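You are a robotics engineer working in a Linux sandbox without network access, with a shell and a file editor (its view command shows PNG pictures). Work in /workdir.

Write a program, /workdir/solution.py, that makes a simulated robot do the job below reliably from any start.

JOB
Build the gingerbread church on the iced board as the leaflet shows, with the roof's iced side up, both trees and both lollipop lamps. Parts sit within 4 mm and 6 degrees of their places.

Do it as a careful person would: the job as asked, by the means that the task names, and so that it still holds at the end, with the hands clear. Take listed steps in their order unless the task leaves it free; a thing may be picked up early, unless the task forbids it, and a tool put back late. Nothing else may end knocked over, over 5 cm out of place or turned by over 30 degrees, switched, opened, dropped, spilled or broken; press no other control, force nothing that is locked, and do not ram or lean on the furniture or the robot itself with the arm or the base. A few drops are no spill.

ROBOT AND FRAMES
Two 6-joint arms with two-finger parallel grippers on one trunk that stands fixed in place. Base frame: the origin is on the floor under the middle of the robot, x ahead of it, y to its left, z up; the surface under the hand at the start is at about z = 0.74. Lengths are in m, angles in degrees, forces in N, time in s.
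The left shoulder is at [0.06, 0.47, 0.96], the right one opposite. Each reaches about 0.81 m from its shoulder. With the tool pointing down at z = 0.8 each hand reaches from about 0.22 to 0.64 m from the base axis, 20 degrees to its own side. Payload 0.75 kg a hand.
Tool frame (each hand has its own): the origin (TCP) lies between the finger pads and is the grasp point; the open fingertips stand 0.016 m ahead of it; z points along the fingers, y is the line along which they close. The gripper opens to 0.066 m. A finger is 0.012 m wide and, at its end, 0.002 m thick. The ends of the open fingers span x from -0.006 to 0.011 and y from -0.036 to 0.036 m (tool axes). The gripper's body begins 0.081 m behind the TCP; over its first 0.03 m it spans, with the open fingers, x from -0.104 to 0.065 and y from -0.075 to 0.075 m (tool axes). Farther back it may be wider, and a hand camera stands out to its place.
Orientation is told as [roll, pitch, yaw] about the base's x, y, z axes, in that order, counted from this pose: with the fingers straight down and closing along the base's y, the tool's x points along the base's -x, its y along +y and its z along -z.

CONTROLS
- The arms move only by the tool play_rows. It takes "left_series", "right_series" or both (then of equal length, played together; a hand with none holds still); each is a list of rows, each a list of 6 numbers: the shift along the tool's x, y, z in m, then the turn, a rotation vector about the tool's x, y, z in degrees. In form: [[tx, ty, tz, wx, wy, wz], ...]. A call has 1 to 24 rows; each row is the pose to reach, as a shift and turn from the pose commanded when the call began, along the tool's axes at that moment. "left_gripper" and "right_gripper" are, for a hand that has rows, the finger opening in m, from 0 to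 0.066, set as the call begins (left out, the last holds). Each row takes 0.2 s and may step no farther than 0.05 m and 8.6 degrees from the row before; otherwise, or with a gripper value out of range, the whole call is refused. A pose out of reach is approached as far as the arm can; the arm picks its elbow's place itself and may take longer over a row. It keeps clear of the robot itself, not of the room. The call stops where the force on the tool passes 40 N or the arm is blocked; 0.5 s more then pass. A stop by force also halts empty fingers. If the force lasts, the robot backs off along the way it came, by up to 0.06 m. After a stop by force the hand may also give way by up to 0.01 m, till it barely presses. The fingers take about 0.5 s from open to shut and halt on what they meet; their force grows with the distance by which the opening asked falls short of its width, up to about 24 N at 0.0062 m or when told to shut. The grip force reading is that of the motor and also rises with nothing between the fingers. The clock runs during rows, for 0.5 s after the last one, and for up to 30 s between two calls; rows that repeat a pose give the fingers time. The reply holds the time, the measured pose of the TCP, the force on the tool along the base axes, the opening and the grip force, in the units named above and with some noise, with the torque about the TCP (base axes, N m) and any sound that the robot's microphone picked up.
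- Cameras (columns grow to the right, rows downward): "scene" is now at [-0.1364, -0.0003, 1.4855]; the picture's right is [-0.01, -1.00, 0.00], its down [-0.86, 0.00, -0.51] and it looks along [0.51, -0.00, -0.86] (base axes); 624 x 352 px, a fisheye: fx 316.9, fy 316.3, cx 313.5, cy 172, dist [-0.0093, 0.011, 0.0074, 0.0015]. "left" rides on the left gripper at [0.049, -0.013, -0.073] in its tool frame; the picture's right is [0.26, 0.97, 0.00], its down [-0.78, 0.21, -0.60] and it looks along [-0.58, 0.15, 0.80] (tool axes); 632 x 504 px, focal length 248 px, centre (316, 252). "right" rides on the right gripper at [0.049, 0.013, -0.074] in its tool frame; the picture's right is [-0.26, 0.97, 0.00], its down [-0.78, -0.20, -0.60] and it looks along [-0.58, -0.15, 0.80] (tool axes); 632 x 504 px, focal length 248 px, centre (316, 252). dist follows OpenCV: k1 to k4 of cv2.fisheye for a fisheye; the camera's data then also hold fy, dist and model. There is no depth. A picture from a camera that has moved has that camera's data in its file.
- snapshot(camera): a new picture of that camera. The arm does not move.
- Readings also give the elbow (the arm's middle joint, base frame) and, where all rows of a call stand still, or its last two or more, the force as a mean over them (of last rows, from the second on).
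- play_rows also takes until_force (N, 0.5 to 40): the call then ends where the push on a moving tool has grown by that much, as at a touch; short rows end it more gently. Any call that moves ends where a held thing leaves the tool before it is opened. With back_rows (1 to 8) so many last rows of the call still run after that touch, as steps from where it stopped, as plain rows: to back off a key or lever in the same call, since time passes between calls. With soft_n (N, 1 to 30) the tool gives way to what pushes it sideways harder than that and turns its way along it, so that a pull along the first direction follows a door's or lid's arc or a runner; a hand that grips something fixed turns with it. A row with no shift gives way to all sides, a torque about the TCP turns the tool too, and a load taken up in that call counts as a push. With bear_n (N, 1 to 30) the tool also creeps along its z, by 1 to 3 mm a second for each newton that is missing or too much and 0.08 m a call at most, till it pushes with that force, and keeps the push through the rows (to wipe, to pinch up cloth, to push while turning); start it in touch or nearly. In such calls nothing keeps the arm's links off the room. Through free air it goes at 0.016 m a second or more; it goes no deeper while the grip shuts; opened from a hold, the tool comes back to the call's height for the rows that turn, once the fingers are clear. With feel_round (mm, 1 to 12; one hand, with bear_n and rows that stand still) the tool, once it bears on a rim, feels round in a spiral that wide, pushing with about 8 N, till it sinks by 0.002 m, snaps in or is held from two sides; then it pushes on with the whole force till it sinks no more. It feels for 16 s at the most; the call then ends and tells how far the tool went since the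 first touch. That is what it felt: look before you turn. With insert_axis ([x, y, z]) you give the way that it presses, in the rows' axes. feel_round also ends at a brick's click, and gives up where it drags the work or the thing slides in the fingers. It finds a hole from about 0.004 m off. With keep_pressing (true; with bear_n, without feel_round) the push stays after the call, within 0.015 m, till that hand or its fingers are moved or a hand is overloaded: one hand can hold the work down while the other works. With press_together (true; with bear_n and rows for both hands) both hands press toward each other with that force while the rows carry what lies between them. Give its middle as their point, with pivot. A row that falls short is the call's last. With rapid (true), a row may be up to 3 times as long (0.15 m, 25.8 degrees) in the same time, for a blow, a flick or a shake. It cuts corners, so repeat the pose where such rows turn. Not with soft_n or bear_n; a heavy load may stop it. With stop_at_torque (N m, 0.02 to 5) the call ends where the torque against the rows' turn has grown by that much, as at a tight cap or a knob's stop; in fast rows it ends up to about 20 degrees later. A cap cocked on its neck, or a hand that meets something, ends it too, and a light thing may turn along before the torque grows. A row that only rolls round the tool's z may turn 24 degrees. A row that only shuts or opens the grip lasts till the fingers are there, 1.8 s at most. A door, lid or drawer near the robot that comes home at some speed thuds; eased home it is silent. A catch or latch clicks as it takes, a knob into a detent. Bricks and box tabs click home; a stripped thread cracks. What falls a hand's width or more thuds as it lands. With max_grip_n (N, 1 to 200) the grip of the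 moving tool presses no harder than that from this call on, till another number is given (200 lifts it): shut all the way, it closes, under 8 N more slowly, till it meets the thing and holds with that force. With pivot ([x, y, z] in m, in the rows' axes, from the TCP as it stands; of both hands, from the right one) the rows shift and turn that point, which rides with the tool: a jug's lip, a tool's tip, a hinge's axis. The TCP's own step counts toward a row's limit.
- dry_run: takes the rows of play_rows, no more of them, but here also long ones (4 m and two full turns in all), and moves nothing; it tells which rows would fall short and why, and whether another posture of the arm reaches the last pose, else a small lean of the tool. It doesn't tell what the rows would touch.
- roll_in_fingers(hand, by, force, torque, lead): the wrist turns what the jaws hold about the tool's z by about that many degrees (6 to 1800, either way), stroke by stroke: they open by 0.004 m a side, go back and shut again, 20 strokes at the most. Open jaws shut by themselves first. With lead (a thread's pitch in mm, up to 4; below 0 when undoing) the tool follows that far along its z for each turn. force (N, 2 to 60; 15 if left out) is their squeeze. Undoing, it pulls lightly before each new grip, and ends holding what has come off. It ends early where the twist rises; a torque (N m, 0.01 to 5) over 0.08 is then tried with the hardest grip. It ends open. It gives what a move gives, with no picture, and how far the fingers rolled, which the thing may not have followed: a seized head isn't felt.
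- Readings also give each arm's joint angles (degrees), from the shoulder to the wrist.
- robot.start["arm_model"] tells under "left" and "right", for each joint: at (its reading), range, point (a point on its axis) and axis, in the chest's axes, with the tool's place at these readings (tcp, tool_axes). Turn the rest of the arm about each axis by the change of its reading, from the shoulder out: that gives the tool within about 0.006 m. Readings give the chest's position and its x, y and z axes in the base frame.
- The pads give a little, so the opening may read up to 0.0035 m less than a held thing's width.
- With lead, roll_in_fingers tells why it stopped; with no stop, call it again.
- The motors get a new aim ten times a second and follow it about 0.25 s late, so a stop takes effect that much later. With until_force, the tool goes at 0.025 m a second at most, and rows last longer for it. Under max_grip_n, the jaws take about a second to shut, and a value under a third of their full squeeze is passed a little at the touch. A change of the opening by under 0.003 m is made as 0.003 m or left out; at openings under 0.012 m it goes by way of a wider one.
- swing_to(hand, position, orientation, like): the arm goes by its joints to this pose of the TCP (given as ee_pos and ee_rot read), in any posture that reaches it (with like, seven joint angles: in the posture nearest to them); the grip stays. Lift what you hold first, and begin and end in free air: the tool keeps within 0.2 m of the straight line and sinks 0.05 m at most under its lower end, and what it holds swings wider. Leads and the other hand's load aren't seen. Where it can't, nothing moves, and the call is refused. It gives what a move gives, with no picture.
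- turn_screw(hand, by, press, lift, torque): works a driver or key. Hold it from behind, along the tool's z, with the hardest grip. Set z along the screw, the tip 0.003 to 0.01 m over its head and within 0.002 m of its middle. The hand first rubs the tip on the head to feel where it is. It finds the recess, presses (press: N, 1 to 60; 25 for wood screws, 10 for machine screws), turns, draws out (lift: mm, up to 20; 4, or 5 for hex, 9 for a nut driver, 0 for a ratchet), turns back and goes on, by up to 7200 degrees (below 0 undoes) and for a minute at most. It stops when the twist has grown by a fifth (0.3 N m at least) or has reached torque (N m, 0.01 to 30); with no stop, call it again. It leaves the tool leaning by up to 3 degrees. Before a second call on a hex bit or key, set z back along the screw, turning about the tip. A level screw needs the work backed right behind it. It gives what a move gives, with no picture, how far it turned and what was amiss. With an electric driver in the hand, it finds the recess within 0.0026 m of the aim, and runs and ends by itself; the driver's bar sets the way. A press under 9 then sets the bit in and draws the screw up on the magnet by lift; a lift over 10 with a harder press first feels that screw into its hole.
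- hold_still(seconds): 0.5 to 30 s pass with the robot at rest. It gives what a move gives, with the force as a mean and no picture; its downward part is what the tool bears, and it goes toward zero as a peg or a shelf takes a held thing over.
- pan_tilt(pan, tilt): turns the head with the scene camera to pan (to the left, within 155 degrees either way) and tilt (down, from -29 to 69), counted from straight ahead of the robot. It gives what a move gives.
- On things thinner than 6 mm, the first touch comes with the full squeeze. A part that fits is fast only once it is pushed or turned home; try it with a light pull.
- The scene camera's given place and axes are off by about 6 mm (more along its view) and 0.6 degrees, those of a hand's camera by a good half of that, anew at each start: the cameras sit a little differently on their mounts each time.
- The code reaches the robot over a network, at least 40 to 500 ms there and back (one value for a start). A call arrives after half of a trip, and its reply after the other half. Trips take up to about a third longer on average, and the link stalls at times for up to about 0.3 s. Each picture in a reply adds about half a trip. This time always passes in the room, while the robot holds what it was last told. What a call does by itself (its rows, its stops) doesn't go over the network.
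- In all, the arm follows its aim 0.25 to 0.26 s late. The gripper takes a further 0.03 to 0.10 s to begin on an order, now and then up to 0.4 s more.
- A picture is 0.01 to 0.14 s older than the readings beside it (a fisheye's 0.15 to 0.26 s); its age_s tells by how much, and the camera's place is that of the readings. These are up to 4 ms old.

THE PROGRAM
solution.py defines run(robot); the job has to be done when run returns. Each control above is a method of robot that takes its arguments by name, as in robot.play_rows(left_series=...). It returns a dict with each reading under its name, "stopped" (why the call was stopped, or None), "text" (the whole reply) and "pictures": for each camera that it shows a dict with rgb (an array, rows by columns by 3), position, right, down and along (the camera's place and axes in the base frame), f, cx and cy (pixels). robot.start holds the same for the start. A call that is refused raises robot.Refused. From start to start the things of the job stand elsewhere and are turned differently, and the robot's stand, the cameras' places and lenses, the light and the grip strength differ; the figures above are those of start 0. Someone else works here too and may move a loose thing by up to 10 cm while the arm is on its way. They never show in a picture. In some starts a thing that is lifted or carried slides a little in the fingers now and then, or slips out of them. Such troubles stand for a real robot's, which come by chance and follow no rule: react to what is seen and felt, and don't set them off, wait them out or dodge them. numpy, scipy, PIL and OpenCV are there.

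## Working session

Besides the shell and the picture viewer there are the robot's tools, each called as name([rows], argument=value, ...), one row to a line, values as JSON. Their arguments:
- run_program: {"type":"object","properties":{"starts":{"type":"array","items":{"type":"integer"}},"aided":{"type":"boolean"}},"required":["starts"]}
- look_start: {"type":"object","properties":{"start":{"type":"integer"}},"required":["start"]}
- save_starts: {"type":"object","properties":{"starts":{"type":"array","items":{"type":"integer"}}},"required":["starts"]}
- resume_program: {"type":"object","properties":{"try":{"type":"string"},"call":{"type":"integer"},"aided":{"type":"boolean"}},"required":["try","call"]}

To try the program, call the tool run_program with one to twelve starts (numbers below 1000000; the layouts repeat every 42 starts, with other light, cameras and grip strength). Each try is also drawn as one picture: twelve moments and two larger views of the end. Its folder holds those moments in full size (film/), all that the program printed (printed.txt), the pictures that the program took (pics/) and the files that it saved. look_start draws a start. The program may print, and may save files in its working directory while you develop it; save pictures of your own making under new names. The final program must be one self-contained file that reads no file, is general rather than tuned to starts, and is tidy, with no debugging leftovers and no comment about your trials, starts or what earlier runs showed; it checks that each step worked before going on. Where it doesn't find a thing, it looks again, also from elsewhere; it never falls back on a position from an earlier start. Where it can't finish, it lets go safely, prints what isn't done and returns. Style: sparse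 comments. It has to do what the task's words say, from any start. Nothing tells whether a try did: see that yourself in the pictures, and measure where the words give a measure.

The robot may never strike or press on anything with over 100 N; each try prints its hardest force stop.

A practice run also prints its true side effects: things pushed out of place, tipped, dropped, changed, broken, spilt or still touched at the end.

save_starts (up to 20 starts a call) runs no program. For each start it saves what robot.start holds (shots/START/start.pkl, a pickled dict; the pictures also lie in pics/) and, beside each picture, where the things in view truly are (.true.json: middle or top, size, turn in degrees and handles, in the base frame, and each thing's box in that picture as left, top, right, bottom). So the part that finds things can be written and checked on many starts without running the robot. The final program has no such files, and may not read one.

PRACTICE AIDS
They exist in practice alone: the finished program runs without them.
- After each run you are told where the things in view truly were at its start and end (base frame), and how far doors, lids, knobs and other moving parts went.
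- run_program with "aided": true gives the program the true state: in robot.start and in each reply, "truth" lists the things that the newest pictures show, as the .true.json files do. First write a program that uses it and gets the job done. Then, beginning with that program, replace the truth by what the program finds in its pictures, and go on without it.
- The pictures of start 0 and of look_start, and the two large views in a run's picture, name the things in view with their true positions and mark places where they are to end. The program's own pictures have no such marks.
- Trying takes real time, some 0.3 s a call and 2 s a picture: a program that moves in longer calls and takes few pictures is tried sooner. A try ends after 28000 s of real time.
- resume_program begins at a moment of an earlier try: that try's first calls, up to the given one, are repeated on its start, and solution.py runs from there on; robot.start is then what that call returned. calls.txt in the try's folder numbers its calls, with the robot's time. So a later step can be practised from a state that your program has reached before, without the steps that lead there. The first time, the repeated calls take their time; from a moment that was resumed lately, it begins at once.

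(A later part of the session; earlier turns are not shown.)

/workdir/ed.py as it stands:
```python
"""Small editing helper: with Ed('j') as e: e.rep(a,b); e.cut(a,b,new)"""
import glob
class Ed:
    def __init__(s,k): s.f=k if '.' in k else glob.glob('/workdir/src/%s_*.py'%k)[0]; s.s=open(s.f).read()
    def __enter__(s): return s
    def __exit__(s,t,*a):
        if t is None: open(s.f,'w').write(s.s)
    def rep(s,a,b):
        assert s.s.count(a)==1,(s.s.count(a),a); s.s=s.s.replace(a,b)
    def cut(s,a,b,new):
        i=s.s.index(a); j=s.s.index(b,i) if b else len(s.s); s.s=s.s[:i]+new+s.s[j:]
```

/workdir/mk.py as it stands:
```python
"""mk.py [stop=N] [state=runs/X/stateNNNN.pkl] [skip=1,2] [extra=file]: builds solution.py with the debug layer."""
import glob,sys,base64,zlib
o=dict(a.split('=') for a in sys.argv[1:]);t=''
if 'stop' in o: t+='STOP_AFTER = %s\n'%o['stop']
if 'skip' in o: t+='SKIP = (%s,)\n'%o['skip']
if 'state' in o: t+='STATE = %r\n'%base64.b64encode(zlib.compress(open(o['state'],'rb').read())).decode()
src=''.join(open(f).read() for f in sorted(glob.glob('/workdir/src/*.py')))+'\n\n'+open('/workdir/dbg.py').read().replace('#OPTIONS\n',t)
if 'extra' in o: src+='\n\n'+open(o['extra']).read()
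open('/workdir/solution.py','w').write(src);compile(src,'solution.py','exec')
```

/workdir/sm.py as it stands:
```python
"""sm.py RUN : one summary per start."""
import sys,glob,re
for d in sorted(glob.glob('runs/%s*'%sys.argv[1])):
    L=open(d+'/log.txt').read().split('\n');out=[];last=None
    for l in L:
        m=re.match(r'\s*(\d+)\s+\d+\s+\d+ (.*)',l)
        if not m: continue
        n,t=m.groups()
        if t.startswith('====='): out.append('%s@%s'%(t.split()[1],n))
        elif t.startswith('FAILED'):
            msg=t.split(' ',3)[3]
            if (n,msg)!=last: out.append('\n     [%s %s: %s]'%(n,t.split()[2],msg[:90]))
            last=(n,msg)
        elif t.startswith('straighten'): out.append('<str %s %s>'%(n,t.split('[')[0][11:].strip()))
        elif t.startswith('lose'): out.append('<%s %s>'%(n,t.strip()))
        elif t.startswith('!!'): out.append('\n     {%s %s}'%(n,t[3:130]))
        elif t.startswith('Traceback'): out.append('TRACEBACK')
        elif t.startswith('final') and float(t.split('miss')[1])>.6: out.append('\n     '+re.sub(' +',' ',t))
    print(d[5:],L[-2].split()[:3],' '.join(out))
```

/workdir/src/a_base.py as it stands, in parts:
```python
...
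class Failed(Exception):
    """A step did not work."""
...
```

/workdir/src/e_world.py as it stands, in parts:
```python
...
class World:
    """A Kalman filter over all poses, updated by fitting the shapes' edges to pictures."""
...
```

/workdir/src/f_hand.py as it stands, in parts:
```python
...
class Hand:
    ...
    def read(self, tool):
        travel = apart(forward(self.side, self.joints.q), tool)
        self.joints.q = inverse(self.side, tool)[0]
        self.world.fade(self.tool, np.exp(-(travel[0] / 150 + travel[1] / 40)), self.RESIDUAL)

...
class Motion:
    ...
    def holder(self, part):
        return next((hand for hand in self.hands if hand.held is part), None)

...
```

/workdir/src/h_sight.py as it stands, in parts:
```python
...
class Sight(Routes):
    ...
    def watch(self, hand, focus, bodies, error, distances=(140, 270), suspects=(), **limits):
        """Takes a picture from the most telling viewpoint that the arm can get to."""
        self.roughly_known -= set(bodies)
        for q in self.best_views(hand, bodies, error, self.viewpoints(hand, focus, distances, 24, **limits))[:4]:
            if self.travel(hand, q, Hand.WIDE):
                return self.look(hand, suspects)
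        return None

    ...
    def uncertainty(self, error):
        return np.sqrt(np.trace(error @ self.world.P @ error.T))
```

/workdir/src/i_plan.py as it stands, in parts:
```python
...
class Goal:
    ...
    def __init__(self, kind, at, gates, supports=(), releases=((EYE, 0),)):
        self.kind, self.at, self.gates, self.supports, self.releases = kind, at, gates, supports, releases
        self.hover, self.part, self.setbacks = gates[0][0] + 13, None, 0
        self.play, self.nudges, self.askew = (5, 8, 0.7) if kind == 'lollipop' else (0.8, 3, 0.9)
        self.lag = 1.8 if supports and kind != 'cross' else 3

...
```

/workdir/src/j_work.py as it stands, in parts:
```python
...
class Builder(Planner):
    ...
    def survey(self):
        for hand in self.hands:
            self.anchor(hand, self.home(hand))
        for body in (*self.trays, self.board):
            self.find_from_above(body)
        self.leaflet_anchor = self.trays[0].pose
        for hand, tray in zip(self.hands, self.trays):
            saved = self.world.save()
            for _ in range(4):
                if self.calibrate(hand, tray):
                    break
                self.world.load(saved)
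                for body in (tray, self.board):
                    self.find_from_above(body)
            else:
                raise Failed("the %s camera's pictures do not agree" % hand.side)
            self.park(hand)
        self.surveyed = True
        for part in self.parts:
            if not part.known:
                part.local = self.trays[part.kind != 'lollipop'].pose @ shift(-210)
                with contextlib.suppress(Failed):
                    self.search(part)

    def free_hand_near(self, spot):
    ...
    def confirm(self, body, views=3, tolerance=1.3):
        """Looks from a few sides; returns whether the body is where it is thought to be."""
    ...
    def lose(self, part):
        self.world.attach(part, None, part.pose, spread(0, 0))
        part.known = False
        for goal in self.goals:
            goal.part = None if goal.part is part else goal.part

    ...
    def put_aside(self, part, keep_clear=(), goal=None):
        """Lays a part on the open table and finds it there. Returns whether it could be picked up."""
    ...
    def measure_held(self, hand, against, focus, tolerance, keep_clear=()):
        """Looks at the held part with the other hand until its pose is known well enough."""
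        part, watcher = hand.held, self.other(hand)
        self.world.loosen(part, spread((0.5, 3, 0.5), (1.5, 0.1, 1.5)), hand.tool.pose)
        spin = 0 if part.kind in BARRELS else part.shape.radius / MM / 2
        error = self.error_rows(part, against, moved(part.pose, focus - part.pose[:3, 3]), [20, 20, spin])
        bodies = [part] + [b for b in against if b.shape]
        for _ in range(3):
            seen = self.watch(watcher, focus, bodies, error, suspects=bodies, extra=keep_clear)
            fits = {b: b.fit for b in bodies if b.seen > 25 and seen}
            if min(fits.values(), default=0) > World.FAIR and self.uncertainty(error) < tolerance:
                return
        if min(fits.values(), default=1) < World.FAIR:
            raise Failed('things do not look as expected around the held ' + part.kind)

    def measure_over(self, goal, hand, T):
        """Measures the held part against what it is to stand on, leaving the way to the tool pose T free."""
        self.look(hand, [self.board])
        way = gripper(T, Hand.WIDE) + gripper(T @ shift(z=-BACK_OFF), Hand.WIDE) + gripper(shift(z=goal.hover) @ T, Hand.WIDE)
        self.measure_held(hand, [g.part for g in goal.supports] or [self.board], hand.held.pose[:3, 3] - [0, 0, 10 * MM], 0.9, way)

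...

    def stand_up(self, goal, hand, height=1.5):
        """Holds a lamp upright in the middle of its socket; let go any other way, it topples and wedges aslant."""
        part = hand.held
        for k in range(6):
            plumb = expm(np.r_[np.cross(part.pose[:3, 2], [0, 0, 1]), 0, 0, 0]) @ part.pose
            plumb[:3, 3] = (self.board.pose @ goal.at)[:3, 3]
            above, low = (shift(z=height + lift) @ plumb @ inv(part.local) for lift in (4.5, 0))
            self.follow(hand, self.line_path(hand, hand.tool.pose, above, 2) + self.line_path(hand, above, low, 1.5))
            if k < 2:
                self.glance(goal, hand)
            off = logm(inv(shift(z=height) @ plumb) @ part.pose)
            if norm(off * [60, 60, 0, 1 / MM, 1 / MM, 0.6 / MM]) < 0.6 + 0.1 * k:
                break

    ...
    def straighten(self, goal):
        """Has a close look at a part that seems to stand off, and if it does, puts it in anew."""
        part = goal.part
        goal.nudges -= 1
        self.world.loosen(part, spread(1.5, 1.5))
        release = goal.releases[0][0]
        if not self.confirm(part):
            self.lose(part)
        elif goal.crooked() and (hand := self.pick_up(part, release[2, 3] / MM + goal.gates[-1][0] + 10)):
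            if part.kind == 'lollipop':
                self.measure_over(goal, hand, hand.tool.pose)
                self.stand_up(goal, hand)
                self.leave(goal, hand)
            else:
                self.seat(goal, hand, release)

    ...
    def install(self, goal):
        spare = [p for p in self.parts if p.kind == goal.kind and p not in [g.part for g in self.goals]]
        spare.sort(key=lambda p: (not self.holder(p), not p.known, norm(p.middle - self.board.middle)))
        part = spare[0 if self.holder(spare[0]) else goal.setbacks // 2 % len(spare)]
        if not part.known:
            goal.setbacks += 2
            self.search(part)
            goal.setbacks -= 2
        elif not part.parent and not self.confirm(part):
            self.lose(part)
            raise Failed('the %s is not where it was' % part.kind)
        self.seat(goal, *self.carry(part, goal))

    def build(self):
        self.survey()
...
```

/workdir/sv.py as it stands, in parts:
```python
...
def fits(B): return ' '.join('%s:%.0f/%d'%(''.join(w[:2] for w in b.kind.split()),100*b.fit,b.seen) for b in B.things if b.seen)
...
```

```bash
cd /workdir && python3 - <<'EOF'
from ed import Ed
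with Ed('j') as e:
    e.cut("        bodies = [part] + [b for b in against if b.shape]\n", "    def measure_over(", '''        bodies, fits = [part] + [b for b in against if b.shape], []
        for _ in range(3):
            if self.watch(watcher, focus, bodies, error, suspects=bodies, extra=keep_clear) and part.seen > 25:
                fits.append(min(b.fit for b in bodies if b.seen > 25))
                if fits[-1] > World.FAIR and self.uncertainty(error) < tolerance:
                    return
        if fits and fits[-1] < World.FAIR and np.mean(fits) < World.FAIR + 0.07:
            raise Failed('things do not look as expected around the held ' + part.kind)

''')
    e.rep('''    def stand_up(self, goal, hand, height=1.5):
        """Holds a lamp upright in the middle of its socket; let go any other way, it topples and wedges aslant."""
        part = hand.held
''', '''    def stand_up(self, goal, hand):
        """Holds a lamp upright in the middle of its socket; let go any other way, it topples and wedges aslant."""
        part, height = hand.held, 3
''')
    e.rep('''                self.measure_over(goal, hand, hand.tool.pose)
                self.stand_up''', '''                with contextlib.suppress(Failed):
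                    self.measure_over(goal, hand, hand.tool.pose)
                self.stand_up''')
    e.rep('''        elif not part.parent and not self.confirm(part):
            self.lose(part)
            raise Failed('the %s is not where it was' % part.kind)
''', '''        elif not part.parent and not self.confirm(part):
            self.lose(part)
            raise Failed('the %s is not where it was' % part.kind)
        elif self.holder(part) and goal.setbacks == 4 and part.kind != 'roof panel':
            self.put_aside(part)
''')
with Ed('i') as e:
    e.rep("(5, 8, 0.7)", "(5, 12, 0.62)")
EOF
grep -n "def measure_held" -A 18 src/j_work.py; nproc; python3 mk.py
```

```text
222:    def measure_held(self, hand, against, focus, tolerance, keep_clear=()):
223-        """Looks at the held part with the other hand until its pose is known well enough."""
224-        part, watcher = hand.held, self.other(hand)
225-        self.world.loosen(part, spread((0.5, 3, 0.5), (1.5, 0.1, 1.5)), hand.tool.pose)
226-        spin = 0 if part.kind in BARRELS else part.shape.radius / MM / 2
227-        error = self.error_rows(part, against, moved(part.pose, focus - part.pose[:3, 3]), [20, 20, spin])
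228-        bodies, fits = [part] + [b for b in against if b.shape], []
229-        for _ in range(3):
230-            if self.watch(watcher, focus, bodies, error, suspects=bodies, extra=keep_clear) and part.seen > 25:
231-                fits.append(min(b.fit for b in bodies if b.seen > 25))
232-                if fits[-1] > World.FAIR and self.uncertainty(error) < tolerance:
233-                    return
234-        if fits and fits[-1] < World.FAIR and np.mean(fits) < World.FAIR + 0.07:
235-            raise Failed('things do not look as expected around the held ' + part.kind)
236-
237-    def measure_over(self, goal, hand, T):
238-        """Measures the held part against what it is to stand on, leaving the way to the tool pose T free."""
239-        self.look(hand, [self.board])
240-        way = gripper(T, Hand.WIDE) + gripper(T @ shift(z=-BACK_OFF), Hand.WIDE) + gripper(shift(z=goal.hover) @ T, Hand.WIDE)
2
```

run_program(starts=[52,56,60,70,80,81,89,95], aided=true)

```text
start 52: the program ran to its end; ended at 2904 s after 1088 calls; force stops 0; side effects: none; picture: runs/061_start52/film.png
truly, at the start (base frame, m): iced cake board middle [0.474, 0.139, 0.751], turned -90.0 degrees; gingerbread gable middle [0.51, 0.53, 0.804], turned 0.0 degrees; nave wall middle [0.51, 0.396, 0.781], turned 0.0 degrees; roof panel middle [0.34, 0.53, 0.785], turned 0.0 degrees; tower wall middle [0.522, -0.067, 0.81], turned 0.0 degrees; tower wall middle [0.522, -0.201, 0.81], turned 0.0 degrees; cookie tree half middle [0.407, -0.067, 0.779], turned 0.0 degrees; cookie tree half middle [0.407, -0.201, 0.785], turned 0.0 degrees; lollipop middle [0.323, 0.317, 0.757], turned -32.0 degrees; gingerbread gable middle [0.51, 0.464, 0.804], turned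 0.0 degrees; nave wall middle [0.51, 0.33, 0.781], turned 0.0 degrees; roof panel middle [0.34, 0.464, 0.785], turned 0.0 degrees; tower wall middle [0.522, -0.133, 0.81], turned 0.0 degrees; tower wall middle [0.522, -0.267, 0.81], turned 0.0 degrees; cookie tree half middle [0.407, -0.133, 0.779], turned 0.0 degrees; cookie tree half middle [0.407, -0.267, 0.785], turned 0.0 degrees
truly, at the end (base frame, m): iced cake board middle [0.359, 0.139, 0.751], turned -90.0 degrees; nave wall middle [0.35, 0.093, 0.783], turned -90.0 degrees; roof panel middle [0.36, 0.093, 0.836], turned -90.0 degrees; tower wall middle [0.389, 0.193, 0.812], turned -180.0 degrees; tower wall middle [0.41, 0.213, 0.812], turned 91.0 degrees; cookie tree half middle [0.291, 0.119, 0.781], turned 91.0 degrees; cookie tree half middle [0.291, 0.12, 0.787], turned 179.0 degrees; lollipop middle [0.291, 0.249, 0.784], turned -18.0 degrees; gingerbread gable middle [0.39, 0.149, 0.806], turned 0.0 degrees; roof panel middle [0.419, 0.093, 0.836], turned 90.0 degrees; tower wall middle [0.389, 0.233, 0.812], turned 180.0 degrees; tower wall middle [0.369, 0.212, 0.812], turned 89.0 degrees; cookie tree half middle [0.29, 0.041, 0.781], turned -90.0 degrees; lollipop middle [0.291, 0.192, 0.784], turned -179.0 degrees; peppermint stick middle [0.389, 0.093, 0.868], turned 90.0 degrees; tower cap middle [0.391, 0.212, 0.878], turned 91.0 degrees
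calls 1088 real 1870 s cpu 331

start 56: the program ran to its end; ended at 2699 s after 991 calls; force stops 0; side effects: none; picture: runs/061_start56/film.png
truly, at the start (base frame, m): iced cake board middle [0.459, -0.025, 0.751], turned -89.0 degrees; gingerbread gable middle [0.51, 0.38, 0.804], turned 0.0 degrees; nave wall middle [0.51, 0.246, 0.781], turned 0.0 degrees; roof panel middle [0.34, 0.38, 0.785], turned 0.0 degrees; tower wall middle [0.532, -0.215, 0.81], turned 1.0 degrees; tower wall middle [0.534, -0.349, 0.81], turned 1.0 degrees; cookie tree half middle [0.417, -0.216, 0.779], turned 1.0 degrees; cookie tree half middle [0.419, -0.35, 0.785], turned 1.0 degrees; lollipop middle [0.361, 0.123, 0.749], turned 100.0 degrees; gingerbread gable middle [0.51, 0.314, 0.804], turned 0.0 degrees; nave wall middle [0.51, 0.18, 0.781], turned 0.0 degrees; roof panel middle [0.34, 0.314, 0.785], turned 0.0 degrees; tower wall middle [0.533, -0.281, 0.81], turned 1.0 degrees; tower wall middle [0.534, -0.415, 0.81], turned 1.0 degrees; cookie tree half middle [0.418, -0.282, 0.779], turned 1.0 degrees; cookie tree half middle [0.419, -0.416, 0.785], turned 1.0 degrees
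truly, at the end (base frame, m): iced cake board middle [0.363, -0.023, 0.751], turned -87.0 degrees; gingerbread gable middle [0.398, -0.122, 0.806], turned 3.0 degrees; nave wall middle [0.355, -0.069, 0.783], turned -87.0 degrees; roof panel middle [0.365, -0.069, 0.836], turned -87.0 degrees; tower wall middle [0.391, 0.034, 0.812], turned 4.0 degrees; tower wall middle [0.409, 0.056, 0.812], turned 92.0 degrees; cookie tree half middle [0.297, -0.046, 0.781], turned -88.0 degrees; cookie tree half middle [0.296, -0.045, 0.787], turned 0.0 degrees; lollipop middle [0.291, 0.084, 0.784], turned 167.0 degrees; nave wall middle [0.435, -0.064, 0.783], turned -87.0 degrees; roof panel middle [0.425, -0.065, 0.836], turned 93.0 degrees; tower wall middle [0.389, 0.074, 0.812], turned 4.0 degrees; tower wall middle [0.371, 0.052, 0.812], turned 93.0 degrees; cookie tree half middle [0.3, -0.123, 0.781], turned -87.0 degrees; cookie tree half middle [0.3, -0.123, 0.787], turned 4.0 degrees; lollipop middle [0.293, 0.026, 0.784], turned 109.0 degrees
Trying again: the fingers missed the cap
calls 991 real 1797 s cpu 337

start 60: the program ran to its end; ended at 2504 s after 1045 calls; force stops 0; side effects: none; picture: runs/061_start60/film.png
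truly, at the start (base frame, m): iced cake board middle [0.386, 0.13, 0.751], turned -177.0 degrees; gingerbread gable middle [0.46, 0.53, 0.804], turned 0.0 degrees; nave wall middle [0.46, 0.396, 0.781], turned 0.0 degrees; roof panel middle [0.29, 0.53, 0.785], turned 0.0 degrees; tower wall middle [0.492, -0.072, 0.81], turned 2.0 degrees; tower wall middle [0.496, -0.205, 0.81], turned 2.0 degrees; cookie tree half middle [0.377, -0.075, 0.779], turned 2.0 degrees; cookie tree half middle [0.381, -0.209, 0.785], turned 2.0 degrees; gingerbread gable middle [0.46, 0.464, 0.804], turned 0.0 degrees; nave wall middle [0.46, 0.33, 0.781], turned 0.0 degrees; roof panel middle [0.29, 0.464, 0.785], turned 0.0 degrees; tower wall middle [0.494, -0.138, 0.81], turned 2.0 degrees; tower wall middle [0.498, -0.271, 0.81], turned 2.0 degrees; cookie tree half middle [0.379, -0.141, 0.779], turned 2.0 degrees; cookie tree half middle [0.383, -0.275, 0.785], turned 2.0 degrees; lollipop middle [0.347, 0.311, 0.751], turned 7.0 degrees
truly, at the end (base frame, m): iced cake board middle [0.353, 0.131, 0.751], turned -176.0 degrees; gingerbread gable middle [0.255, 0.095, 0.806], turned -87.0 degrees; nave wall middle [0.308, 0.139, 0.783], turned -177.0 degrees; roof panel middle [0.308, 0.128, 0.836], turned -177.0 degrees; tower wall middle [0.409, 0.104, 0.812], turned 92.0 degrees; tower wall middle [0.43, 0.084, 0.812], turned -176.0 degrees; cookie tree half middle [0.329, 0.197, 0.781], turned 4.0 degrees; cookie tree half middle [0.33, 0.196, 0.787], turned 94.0 degrees; lollipop middle [0.457, 0.205, 0.784], turned -25.0 degrees; gingerbread gable middle [0.365, 0.101, 0.806], turned -87.0 degrees; roof panel middle [0.313, 0.069, 0.836], turned 3.0 degrees; tower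 wall middle [0.449, 0.107, 0.812], turned 93.0 degrees; tower wall middle [0.429, 0.125, 0.812], turned -176.0 degrees; cookie tree half middle [0.25, 0.192, 0.781], turned 3.0 degrees; cookie tree half middle [0.249, 0.194, 0.787], turned -87.0 degrees; lollipop middle [0.401, 0.201, 0.784], turned -86.0 degrees
calls 1045 real 1666 s cpu 304

start 70: the program ran to its end; ended at 2816 s after 1052 calls; force stops 0; side effects: none; picture: runs/061_start70/film.png
truly, at the start (base frame, m): iced cake board middle [0.489, 0.032, 0.751], turned -88.0 degrees; gingerbread gable middle [0.51, 0.43, 0.804], turned 0.0 degrees; nave wall middle [0.51, 0.296, 0.781], turned 0.0 degrees; roof panel middle [0.34, 0.43, 0.785], turned 0.0 degrees; tower wall middle [0.534, -0.166, 0.81], turned 2.0 degrees; tower wall middle [0.54, -0.299, 0.81], turned 2.0 degrees; cookie tree half middle [0.419, -0.17, 0.779], turned 2.0 degrees; cookie tree half middle [0.425, -0.304, 0.785], turned 2.0 degrees; lollipop middle [0.298, 0.191, 0.751], turned 145.0 degrees; gingerbread gable middle [0.51, 0.364, 0.804], turned 0.0 degrees; nave wall middle [0.51, 0.23, 0.781], turned 0.0 degrees; roof panel middle [0.34, 0.364, 0.785], turned 0.0 degrees; tower wall middle [0.537, -0.232, 0.81], turned 2.0 degrees; tower wall middle [0.543, -0.365, 0.81], turned 2.0 degrees; cookie tree half middle [0.422, -0.236, 0.779], turned 2.0 degrees; cookie tree half middle [0.428, -0.37, 0.785], turned 2.0 degrees
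truly, at the end (base frame, m): iced cake board middle [0.362, 0.034, 0.751], turned -87.0 degrees; gingerbread gable middle [0.397, -0.065, 0.806], turned -177.0 degrees; nave wall middle [0.355, -0.012, 0.783], turned 93.0 degrees; roof panel middle [0.365, -0.012, 0.836], turned -87.0 degrees; tower wall middle [0.39, 0.09, 0.812], turned 0.0 degrees; tower wall middle [0.409, 0.109, 0.812], turned 93.0 degrees; cookie tree half middle [0.295, 0.01, 0.781], turned -87.0 degrees; cookie tree half middle [0.295, 0.011, 0.787], turned -177.0 degrees; lollipop middle [0.29, 0.14, 0.784], turned -56.0 degrees; gingerbread gable middle [0.392, 0.045, 0.806], turned 3.0 degrees; nave wall middle [0.434, -0.008, 0.783], turned -87.0 degrees; roof panel middle [0.424, -0.009, 0.836], turned 93.0 degrees; tower wall middle [0.388, 0.129, 0.812], turned -177.0 degrees; tower wall middle [0.37, 0.11, 0.812], turned 91.0 degrees; cookie tree half middle [0.299, -0.067, 0.781], turned -86.0 degrees; cookie tree half middle [0.299, -0.068, 0.787], turned 3.0 degrees
Not done: cross sits askew.
calls 1052 real 1844 s cpu 332

start 80: the program ran to its end; ended at 2671 s after 1067 calls; force stops 0; side effects: none; picture: runs/061_start80/film.png
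truly, at the start (base frame, m): iced cake board middle [0.505, 0.13, 0.751], turned -90.0 degrees; gingerbread gable middle [0.56, 0.53, 0.804], turned 0.0 degrees; nave wall middle [0.56, 0.396, 0.781], turned 0.0 degrees; roof panel middle [0.39, 0.53, 0.785], turned 0.0 degrees; tower wall middle [0.585, -0.061, 0.81], turned 6.0 degrees; tower wall middle [0.598, -0.194, 0.81], turned 6.0 degrees; cookie tree half middle [0.471, -0.072, 0.779], turned 6.0 degrees; cookie tree half middle [0.484, -0.205, 0.785], turned 6.0 degrees; lollipop middle [0.379, 0.307, 0.757], turned 89.0 degrees; gingerbread gable middle [0.56, 0.464, 0.804], turned 0.0 degrees; nave wall middle [0.56, 0.33, 0.781], turned 0.0 degrees; roof panel middle [0.39, 0.464, 0.785], turned 0.0 degrees; tower wall middle [0.592, -0.126, 0.81], turned 6.0 degrees; tower wall middle [0.605, -0.26, 0.81], turned 6.0 degrees; cookie tree half middle [0.477, -0.138, 0.779], turned 6.0 degrees; cookie tree half middle [0.49, -0.271, 0.785], turned 6.0 degrees
truly, at the end (base frame, m): iced cake board middle [0.397, 0.131, 0.751], turned -90.0 degrees; nave wall middle [0.387, 0.086, 0.783], turned -90.0 degrees; roof panel middle [0.398, 0.087, 0.836], turned -90.0 degrees; tower wall middle [0.428, 0.184, 0.812], turned 180.0 degrees; tower wall middle [0.448, 0.203, 0.812], turned 89.0 degrees; cookie tree half middle [0.328, 0.112, 0.781], turned 89.0 degrees; cookie tree half middle [0.329, 0.111, 0.787], turned 179.0 degrees; lollipop middle [0.329, 0.241, 0.784], turned -16.0 degrees; gingerbread gable middle [0.427, 0.141, 0.806], turned 0.0 degrees; roof panel middle [0.457, 0.085, 0.836], turned 90.0 degrees; tower wall middle [0.428, 0.224, 0.812], turned 179.0 degrees; tower wall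 middle [0.409, 0.205, 0.812], turned 90.0 degrees; cookie tree half middle [0.329, 0.033, 0.781], turned 90.0 degrees; cookie tree half middle [0.329, 0.034, 0.787], turned 179.0 degrees; lollipop middle [0.329, 0.182, 0.784], turned -129.0 degrees; peppermint stick middle [0.427, 0.084, 0.868], turned 90.0 degrees
calls 1067 real 1730 s cpu 313

start 81: the program ran to its end; ended at 2436 s after 992 calls; force stops 0; side effects: none; picture: runs/061_start81/film.png
truly, at the start (base frame, m): iced cake board middle [0.474, 0.181, 0.751], turned -89.0 degrees; gingerbread gable middle [0.51, 0.58, 0.804], turned 0.0 degrees; nave wall middle [0.51, 0.446, 0.781], turned 0.0 degrees; roof panel middle [0.34, 0.58, 0.785], turned 0.0 degrees; tower wall middle [0.535, -0.014, 0.81], turned -1.0 degrees; tower wall middle [0.531, -0.147, 0.81], turned -1.0 degrees; cookie tree half middle [0.42, -0.011, 0.779], turned -1.0 degrees; cookie tree half middle [0.416, -0.145, 0.785], turned -1.0 degrees; gingerbread gable middle [0.51, 0.514, 0.804], turned 0.0 degrees; nave wall middle [0.51, 0.38, 0.781], turned 0.0 degrees; roof panel middle [0.34, 0.514, 0.785], turned 0.0 degrees; tower wall middle [0.533, -0.08, 0.81], turned -1.0 degrees; tower wall middle [0.53, -0.213, 0.81], turned -1.0 degrees; cookie tree half middle [0.418, -0.077, 0.779], turned -1.0 degrees; cookie tree half middle [0.415, -0.211, 0.785], turned -1.0 degrees; lollipop middle [0.321, 0.38, 0.757], turned -34.0 degrees
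truly, at the end (base frame, m): iced cake board middle [0.35, 0.182, 0.751], turned -88.0 degrees; nave wall middle [0.341, 0.136, 0.783], turned -88.0 degrees; roof panel middle [0.351, 0.136, 0.836], turned -88.0 degrees; tower wall middle [0.378, 0.239, 0.812], turned 3.0 degrees; tower wall middle [0.398, 0.259, 0.812], turned 93.0 degrees; cookie tree half middle [0.282, 0.16, 0.781], turned 92.0 degrees; cookie tree half middle [0.282, 0.161, 0.787], turned -179.0 degrees; lollipop middle [0.279, 0.29, 0.784], turned -12.0 degrees; gingerbread gable middle [0.379, 0.193, 0.806], turned 2.0 degrees; roof panel middle [0.41, 0.139, 0.836], turned 92.0 degrees; tower wall middle [0.377, 0.278, 0.812], turned -177.0 degrees; tower wall middle [0.357, 0.257, 0.812], turned 92.0 degrees; cookie tree half middle [0.286, 0.082, 0.781], turned 93.0 degrees; cookie tree half middle [0.286, 0.082, 0.787], turned -178.0 degrees; lollipop middle [0.28, 0.231, 0.784], turned 152.0 degrees; peppermint stick middle [0.381, 0.141, 0.868], turned 92.0 degrees
calls 992 real 1646 s cpu 323

start 89: the program ran to its end; ended at 3592 s after 1335 calls; force stops 0; side effects: none; picture: runs/061_start89/film.png
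truly, at the start (base frame, m): iced cake board middle [0.36, 0.137, 0.751], turned 93.0 degrees; gingerbread gable middle [0.46, 0.53, 0.804], turned 0.0 degrees; nave wall middle [0.46, 0.396, 0.781], turned 0.0 degrees; roof panel middle [0.29, 0.53, 0.785], turned 0.0 degrees; tower wall middle [0.484, -0.073, 0.81], turned -3.0 degrees; tower wall middle [0.478, -0.207, 0.81], turned -3.0 degrees; cookie tree half middle [0.369, -0.068, 0.779], turned -3.0 degrees; cookie tree half middle [0.363, -0.202, 0.785], turned -3.0 degrees; lollipop middle [0.25, 0.33, 0.782], turned -90.0 degrees; gingerbread gable middle [0.46, 0.464, 0.804], turned 0.0 degrees; nave wall middle [0.46, 0.33, 0.781], turned 0.0 degrees; roof panel middle [0.29, 0.464, 0.785], turned 0.0 degrees; tower wall middle [0.481, -0.139, 0.81], turned -3.0 degrees; tower wall middle [0.474, -0.273, 0.81], turned -3.0 degrees; cookie tree half middle [0.366, -0.134, 0.779], turned -3.0 degrees; cookie tree half middle [0.36, -0.267, 0.785], turned -3.0 degrees
truly, at the end (base frame, m): iced cake board middle [0.36, 0.137, 0.751], turned 93.0 degrees; gingerbread gable middle [0.326, 0.236, 0.806], turned -177.0 degrees; nave wall middle [0.368, 0.183, 0.783], turned 93.0 degrees; roof panel middle [0.358, 0.184, 0.836], turned 93.0 degrees; tower wall middle [0.334, 0.081, 0.812], turned 4.0 degrees; tower wall middle [0.315, 0.06, 0.812], turned -87.0 degrees; cookie tree half middle [0.427, 0.161, 0.781], turned -87.0 degrees; cookie tree half middle [0.428, 0.161, 0.787], turned -177.0 degrees; gingerbread gable middle [0.332, 0.126, 0.806], turned -177.0 degrees; nave wall middle [0.288, 0.178, 0.783], turned 93.0 degrees; roof panel middle [0.299, 0.181, 0.836], turned -87.0 degrees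; tower wall middle [0.336, 0.041, 0.812], turned 3.0 degrees; cookie tree half middle [0.424, 0.238, 0.781], turned 93.0 degrees; cookie tree half middle [0.424, 0.237, 0.787], turned -178.0 degrees; lollipop middle [0.431, 0.089, 0.784], turned -13.0 degrees; peppermint stick middle [0.329, 0.179, 0.868], turned -87.0 degrees
Trying again: a straight move is out of reach
calls 1335 real 2875 s cpu 556

start 95: the program ran to its end; ended at 2544 s after 1042 calls; force stops 0; side effects: none; picture: runs/061_start95/film.png
truly, at the start (base frame, m): iced cake board middle [0.517, -0.059, 0.751], turned -90.0 degrees; gingerbread gable middle [0.56, 0.33, 0.804], turned 0.0 degrees; nave wall middle [0.56, 0.196, 0.781], turned 0.0 degrees; roof panel middle [0.39, 0.33, 0.785], turned 0.0 degrees; tower wall middle [0.595, -0.27, 0.81], turned 0.0 degrees; tower wall middle [0.595, -0.404, 0.81], turned 0.0 degrees; cookie tree half middle [0.48, -0.27, 0.779], turned 0.0 degrees; cookie tree half middle [0.48, -0.404, 0.785], turned 0.0 degrees; lollipop middle [0.382, 0.228, 0.757], turned -55.0 degrees; gingerbread gable middle [0.56, 0.264, 0.804], turned 0.0 degrees; nave wall middle [0.56, 0.13, 0.781], turned 0.0 degrees; roof panel middle [0.39, 0.264, 0.785], turned 0.0 degrees; tower wall middle [0.595, -0.336, 0.81], turned 0.0 degrees; tower wall middle [0.595, -0.47, 0.81], turned 0.0 degrees; cookie tree half middle [0.48, -0.336, 0.779], turned 0.0 degrees; cookie tree half middle [0.48, -0.47, 0.785], turned 0.0 degrees
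truly, at the end (base frame, m): iced cake board middle [0.398, -0.051, 0.751], turned -84.0 degrees; gingerbread gable middle [0.44, -0.147, 0.806], turned -173.0 degrees; nave wall middle [0.393, -0.098, 0.783], turned -83.0 degrees; roof panel middle [0.404, -0.096, 0.836], turned -83.0 degrees; tower wall middle [0.422, 0.007, 0.812], turned 5.0 degrees; tower wall middle [0.44, 0.028, 0.812], turned 97.0 degrees; cookie tree half middle [0.333, -0.078, 0.781], turned -83.0 degrees; cookie tree half middle [0.333, -0.079, 0.787], turned 7.0 degrees; nave wall middle [0.472, -0.088, 0.783], turned -83.0 degrees; roof panel middle [0.463, -0.088, 0.836], turned 97.0 degrees; tower wall middle [0.417, 0.047, 0.812], turned 5.0 degrees; tower wall middle [0.399, 0.025, 0.812], turned 97.0 degrees; cookie tree half middle [0.342, -0.156, 0.781], turned 97.0 degrees; cookie tree half middle [0.342, -0.156, 0.787], turned 7.0 degrees; peppermint stick middle [0.433, -0.091, 0.868], turned 97.0 degrees; tower cap middle [0.42, 0.028, 0.878], turned -173.0 degrees
calls 1042 real 1693 s cpu 286
```

```bash
cd /workdir; python3 sm.py 061 2>&1 | cut -c1-260; grep -h "final" runs/061_start70/log.txt | cut -c1-150
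```

```text
061_start52 ['1088', '2903', '1870'] 0@46 1@79 2@113 3@178 4@227 5@279 6@332 7@390 8@453 9@489 10@529 11@563 12@594 13@632 14@688 15@730 16@770 17@829 18@887 <906 lose lollipop> <931 lose lollipop> 19@984 <997 lose lollipop> <str 1077 lollipop> 
     final 12 spire [ 1.8 1.9 0.9 mm 0.0 0.1 0.2 deg] miss 0.71 
     final 13 cross [ 2.4 1.8 0.3 mm -0.1 0.1 0.2 deg] miss 0.76
061_start56 ['991', '2697', '1797'] <77 lose lollipop> 0@101 1@131 2@179 3@243 4@293 5@327 6@359 7@399 8@443 9@480 10@516 
     [527 close_on: the fingers missed the cap] <535 lose cap> 10@535 11@569 12@626 13@671 14@705 15@741 16@777 17@823 18@866 <879 lose lollipop> 19@936 
     final 11 candy cane [ -0.6 0.0 2.5 mm -0.2 0.0 0.4 deg] miss 0.65
061_start60 ['1045', '2503', '1666'] 0@62 1@98 2@134 3@182 4@226 5@261 6@298 7@381 8@441 9@473 10@511 11@544 12@573 13@610 14@660 15@694 16@789 17@853 18@899 <913 lose lollipop> 19@969 <983 lose lollipop>
061_start70 ['1052', '2814', '1844'] <60 lose lollipop> 0@84 1@118 2@164 3@213 4@267 5@302 6@353 7@416 8@486 9@519 10@554 11@590 12@622 13@662 14@726 15@765 16@809 17@855 18@901 <916 lose lollipop> 19@966 <str 1042 lollipop> 
     final 10 cap [ -1.4 2.5 0.2 mm -0.4 0.3 -0.8 deg] miss 0.71 
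     final 12 spire [ -2.2 2.8 0.5 mm 0.2 -0.0 0.0 deg] miss 0.89 
     final 13 cross [ -3.0 2.7 -0.4 mm 0.3 0.1 -0.1 deg] miss 1.00
061_start80 ['1067', '2670', '1730'] 0@46 1@81 2@112 3@161 4@207 5@256 6@307 7@362 8@415 9@450 10@480 11@528 12@557 13@591 14@643 15@676 16@710 17@770 18@817 <833 lose lollipop> <855 lose lollipop> <str 963 lollipop> <str 991 lollipop> 19@993 <1006 lose lollip
     final 7 upper tower wall [ 1.0 2.7 -0.5 mm 0.4 0.0 -0.1 deg] miss 0.64 
     final 12 spire [ 2.0 2.8 0.6 mm 0.2 -0.0 0.2 deg] miss 0.84 
     final 13 cross [ 2.1 2.6 -0.2 mm -0.3 -0.1 -0.1 deg] miss 0.83
061_start81 ['992', '2435', '1646'] 0@46 1@79 2@111 3@158 4@203 5@238 6@288 7@345 8@400 9@435 10@467 11@502 12@538 13@586 14@625 15@666 16@715 17@775 18@820 <834 lose lollipop> <861 lose lollipop> 19@911 <924 lose lollipop>
061_start89 ['1335', '3591', '2875'] 0@34 1@70 2@107 3@153 4@200 5@236 6@266 7@347 8@386 9@426 10@462 11@505 12@659 13@784 14@822 15@860 16@917 17@974 18@1030 <1043 lose lollipop> <str 1135 lollipop> 19@1138 
     [1206 straighten: a straight move is out of reach] 19@1210 <str 1295 lollipop> <str 1326 lollipop>
061_start95 ['1042', '2543', '1693'] 0@47 1@81 2@126 3@187 4@241 5@271 6@303 7@359 8@416 9@447 <str 505 roof panel> 10@508 11@548 12@579 13@618 14@677 15@716 16@751 17@793 18@837 <str 923 lollipop> 19@926 <str 1001 lollipop> <str 1034 lollipop>
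1049  2814 1842 final 0 gable [  0.0  -0.3  -0.5 mm  -0.2  -0.0   0.1 deg] miss 0.14
1049  2814 1842 final 1 gable [  0.2  -0.4  -0.4 mm  -0.0  -0.0  -0.2 deg] miss 0.14
1049  2814 1842 final 2 nave wall [  0.9  -0.1  -0.3 mm  -0.2   0.1  -0.0 deg] miss 0.26
1049  2814 1842 final 3 nave wall [  0.5   1.2  -0.4 mm   0.4   0.1   0.2 deg] miss 0.29
1049  2814 1842 final 4 lower tower wall [  0.9  -0.2  -0.3 mm   0.0  -0.0  -2.5 deg] miss 0.41
1049  2814 1842 final 5 lower tower wall [  1.5  -1.2  -0.3 mm   0.1  -0.1  -2.0 deg] miss 0.49
1049  2814 1842 final 6 upper tower wall [  1.7   0.4  -0.5 mm   0.0   0.1   0.1 deg] miss 0.48
1049  2814 1842 final 7 upper tower wall [ -0.5   2.5  -0.6 mm   0.3   0.1  -1.5 deg] miss 0.58
1049  2814 1842 final 8 roof panel [ -0.5   0.3   0.5 mm  -0.1  -0.2  -0.0 deg] miss 0.22
1049  2814 1842 final 9 roof panel [  0.6   0.3   0.6 mm  -0.2  -0.0   0.2 deg] miss 0.22
1049  2814 1842 final 10 cap [ -1.4   2.5   0.2 mm  -0.4   0.3  -0.8 deg] miss 0.71
1049  2814 1842 final 11 candy cane [ -0.6  -0.1   0.8 mm  -0.2  -0.1   0.0 deg] miss 0.25
1049  2814 1842 final 12 spire [ -2.2   2.8   0.5 mm   0.2  -0.0   0.0 deg] miss 0.89
1049  2814 1842 final 13 cross [ -3.0   2.7  -0.4 mm   0.3   0.1  -0.1 deg] miss 1.00
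1049  2814 1842 final 14 lower tree half [  0.2  -0.3  -0.4 mm  -0.0   0.0   0.3 deg] miss 0.15
1049  2814 1842 final 15 lower tree half [ -0.0  -0.1  -0.5 mm  -0.1  -0.1   0.6 deg] miss 0.11
1049  2814 1842 final 16 upper tree half [ -0.7  -0.2  -0.4 mm   0.1   0.0   0.4 deg] miss 0.21
1049  2814 1842 final 17 upper tree half [ -0.1  -0.6  -0.5 mm  -0.2  -0.1   0.1 deg] miss 0.17
1049  2814 1842 final 18 lollipop [ -0.5  -0.9  -0.2 mm  -0.0  -1.7  -0.1 deg] miss 0.43
1049  2814 1842 final 19 lollipop [ -0.0   0.0  -0.9 mm  -0.9   0.6   0.3 deg] miss 0.28
```

View /workdir/runs/061_start70/film.png

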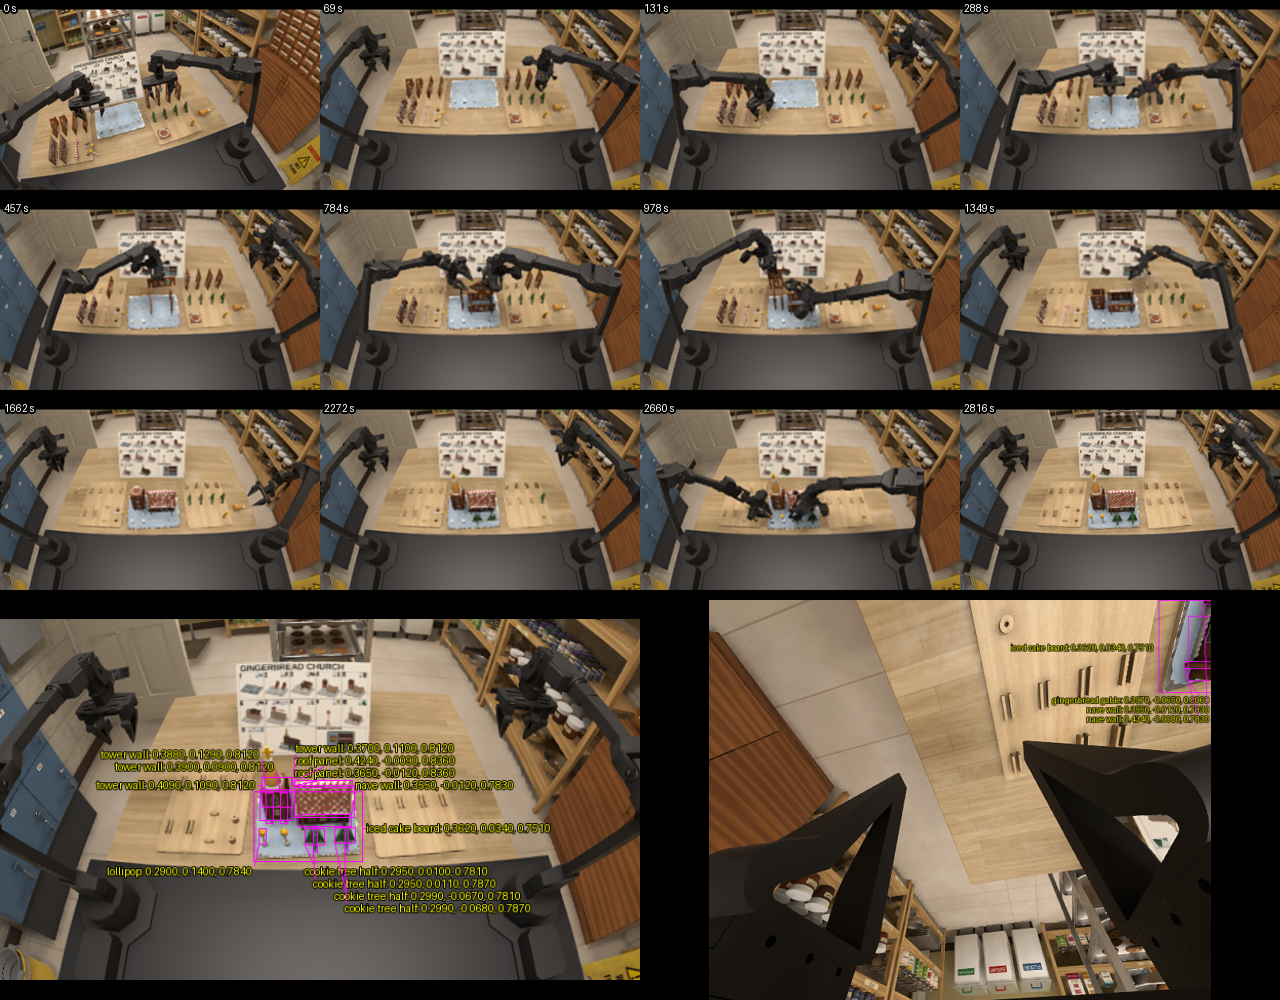

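```bash
cd /workdir && grep -h " truth scene" runs/061_start70/log.txt | cut -c1-900; grep -n "TOWER_U\|AXIS_V" src/b_shapes.py | head; python3 - <<'EOF'
import re,glob,numpy as np,ast
np.set_printoptions(suppress=True,precision=1,linewidth=200)
E={}
for f in sorted(glob.glob('runs/0[3-6]*_start*/log.txt')):
    t=open(f).read()
    rows=re.findall(r'final (\d+) .*?\[(.*?) mm (.*?) deg\]',t)
    if len(rows)<18: continue
    for k,a,b in rows: E.setdefault(int(k),[]).append([float(x) for x in (a+' '+b).split()])
for k in sorted(E):
    A=np.array(E[k]); print(k,len(A),'mean',A.mean(0),'sd',A.std(0),'max',np.abs(A).max(0))
EOF
```

```text
1050  2814 1843 truth scene [{'name': 'iced cake board', 'centre': [0.362, 0.034, 0.751], 'size': [0.28, 0.215, 0.023], 'yaw': -87.0, 'tilt': 0, 'foot_top_z': [0.74, 0.763]}, {'name': 'gingerbread gable', 'centre': [0.397, -0.065, 0.806], 'size': [0.126, 0.006, 0.112], 'yaw': -177.0, 'tilt': 0, 'foot_top_z': [0.75, 0.862]}, {'name': 'nave wall', 'centre': [0.355, -0.012, 0.783], 'size': [0.14, 0.006, 0.066], 'yaw': 93.0, 'tilt': 0, 'foot_top_z': [0.75, 0.816]}, {'name': 'roof panel', 'centre': [0.365, -0.012, 0.836], 'size': [0.146, 0.006, 0.074], 'yaw': -87.0, 'tilt': 45, 'foot_top_z': [0.808, 0.865]}, {'name': 'tower wall', 'centre': [0.39, 0.09, 0.812], 'size': [0.068, 0.006, 0.125], 'yaw': 0.0, 'tilt': 0, 'foot_top_z': [0.75, 0.875]}, {'name': 'tower wall', 'centre': [0.409, 0.109, 0.812], 'size': [0.068, 0.006, 0.125], 'yaw': 93.0, 'tilt': 0, 'foot_top_z': [0.75, 0.875]}, {'name': '
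14:GABLE_U, NAVE_U, TOWER_U, AXIS_V = (-8.9, 101.1), 46.1, -73.9, 31.3
23:    channels = [(shift(u, AXIS_V) @ turn('z', 90), np.arange(-4, 5) * 7.08, 66.7) for u in GABLE_U]
24:    channels += [(shift(TOWER_U + u, AXIS_V) @ turn('z', 90), np.arange(-1.5, 2) * 6.9, 37.75) for u in (-20, 20)]
0 20 mean [ 0.1 -0.1 -0.3 -0.1 -0.   0.1] sd [0.6 0.5 0.1 0.2 0.1 0.2] max [1.  0.9 0.5 0.4 0.4 0.6]
1 20 mean [ 0.3  0.1 -0.2 -0.1 -0.   0.1] sd [0.6 0.5 0.2 0.4 0.1 0.2] max [1.2 0.9 0.6 1.  0.3 0.8]
2 20 mean [-0.1  0.2 -0.2  0.1  0.   0.1] sd [0.8 0.6 0.2 0.2 0.1 0.3] max [1.5 1.5 0.5 0.5 0.1 0.8]
3 20 mean [ 0.1  0.  -0.2  0.1 -0.  -0. ] sd [0.8 0.8 0.2 0.2 0.1 0.3] max [1.3 1.6 0.5 0.4 0.2 0.5]
4 20 mean [ 0.4  0.1 -0.2 -0.  -0.1 -0.1] sd [0.6 0.5 0.2 0.1 0.1 0.9] max [1.2 1.3 0.6 0.3 0.3 2.5]
5 20 mean [ 0.2 -0.1 -0.2  0.1 -0.1 -0.5] sd [0.7 0.7 0.1 0.2 0.1 0.7] max [1.5 1.4 0.6 0.4 0.5 2. ]
6 20 mean [ 0.2  0.3 -0.4 -0.   0.   0.1] sd [0.9 1.1 0.2 0.3 0.1 0.6] max [1.7 2.3 0.9 0.6 0.1 1.5]
7 20 mean [-0.   1.  -0.4  0.2  0.   0.1] sd [0.9 1.2 0.1 0.2 0.1 0.7] max [1.7 2.7 0.6 0.5 0.3 1.6]
8 20 mean [-0.1  0.6  0.7  0.  -0.  -0. ] sd [1.  0.7 0.5 0.4 0.1 0.2] max [1.9 2.9 1.6 1.5 0.3 0.7]
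9 20 mean [ 0.3  0.5  0.6 -0.1  0.   0.1] sd [1.  0.4 0.4 0.2 0.1 0.2] max [2.2 1.6 1.3 0.4 0.3 0.8]
10 20 mean [ 0.1  0.8  0.2 -0.1  0.   0.2] sd [1.2 1.4 0.2 0.3 0.3 0.8] max [2.1 3.6 1.  0.5 0.9 2. ]
11 20 mean [-1.   0.   0.2 -0.1 -0.   0. ] sd [0.8 0.6 1.2 0.2 0.2 0.2] max [2.4 1.1 2.5 0.7 0.5 0.4]
12 20 mean [-0.1  0.5  0.7  0.   0.1  0.1] sd [1.3 1.7 0.2 0.2 0.1 0.5] max [2.2 3.6 1.3 0.3 0.2 1.8]
13 20 mean [-0.1  0.4  0.1 -0.   0.  -0.1] sd [1.5 1.7 0.5 0.3 0.1 0.4] max [3.  3.1 2.2 0.6 0.4 0.9]
14 20 mean [-0.1  0.  -0.4  0.   0.1  0.1] sd [0.4 0.4 0.2 0.1 0.2 0.3] max [0.8 0.9 1.  0.3 0.7 0.8]
15 20 mean [ 0.2 -0.1 -0.5 -0.1  0.   0. ] sd [0.5 0.6 0.2 0.3 0.3 0.4] max [0.8 1.2 0.7 0.9 0.7 0.7]
16 20 mean [ 0.1  0.  -0.5  0.1  0.  -0.3] sd [0.7 0.7 0.2 0.3 0.1 0.8] max [1.5 1.5 0.9 0.6 0.4 2.4]
17 20 mean [-0.4 -0.2 -0.5 -0.1 -0.   0.2] sd [0.6 0.9 0.2 0.3 0.1 0.5] max [2.1 1.5 1.1 0.9 0.2 1.1]
18 16 mean [ 0.2 -0.1 -0.2  0.2 -0.5  0.7] sd [0.5 0.5 0.2 1.2 2.4 1.7] max [1.4 1.  0.8 2.8 8.6 4.2]
19 17 mean [ 0.  -0.  -0.5 -0.   0.1  0.3] sd [0.4 0.5 0.3 1.1 1.5 0.9] max [0.8 0.9 1.1 2.2 3.9 2.7]
```

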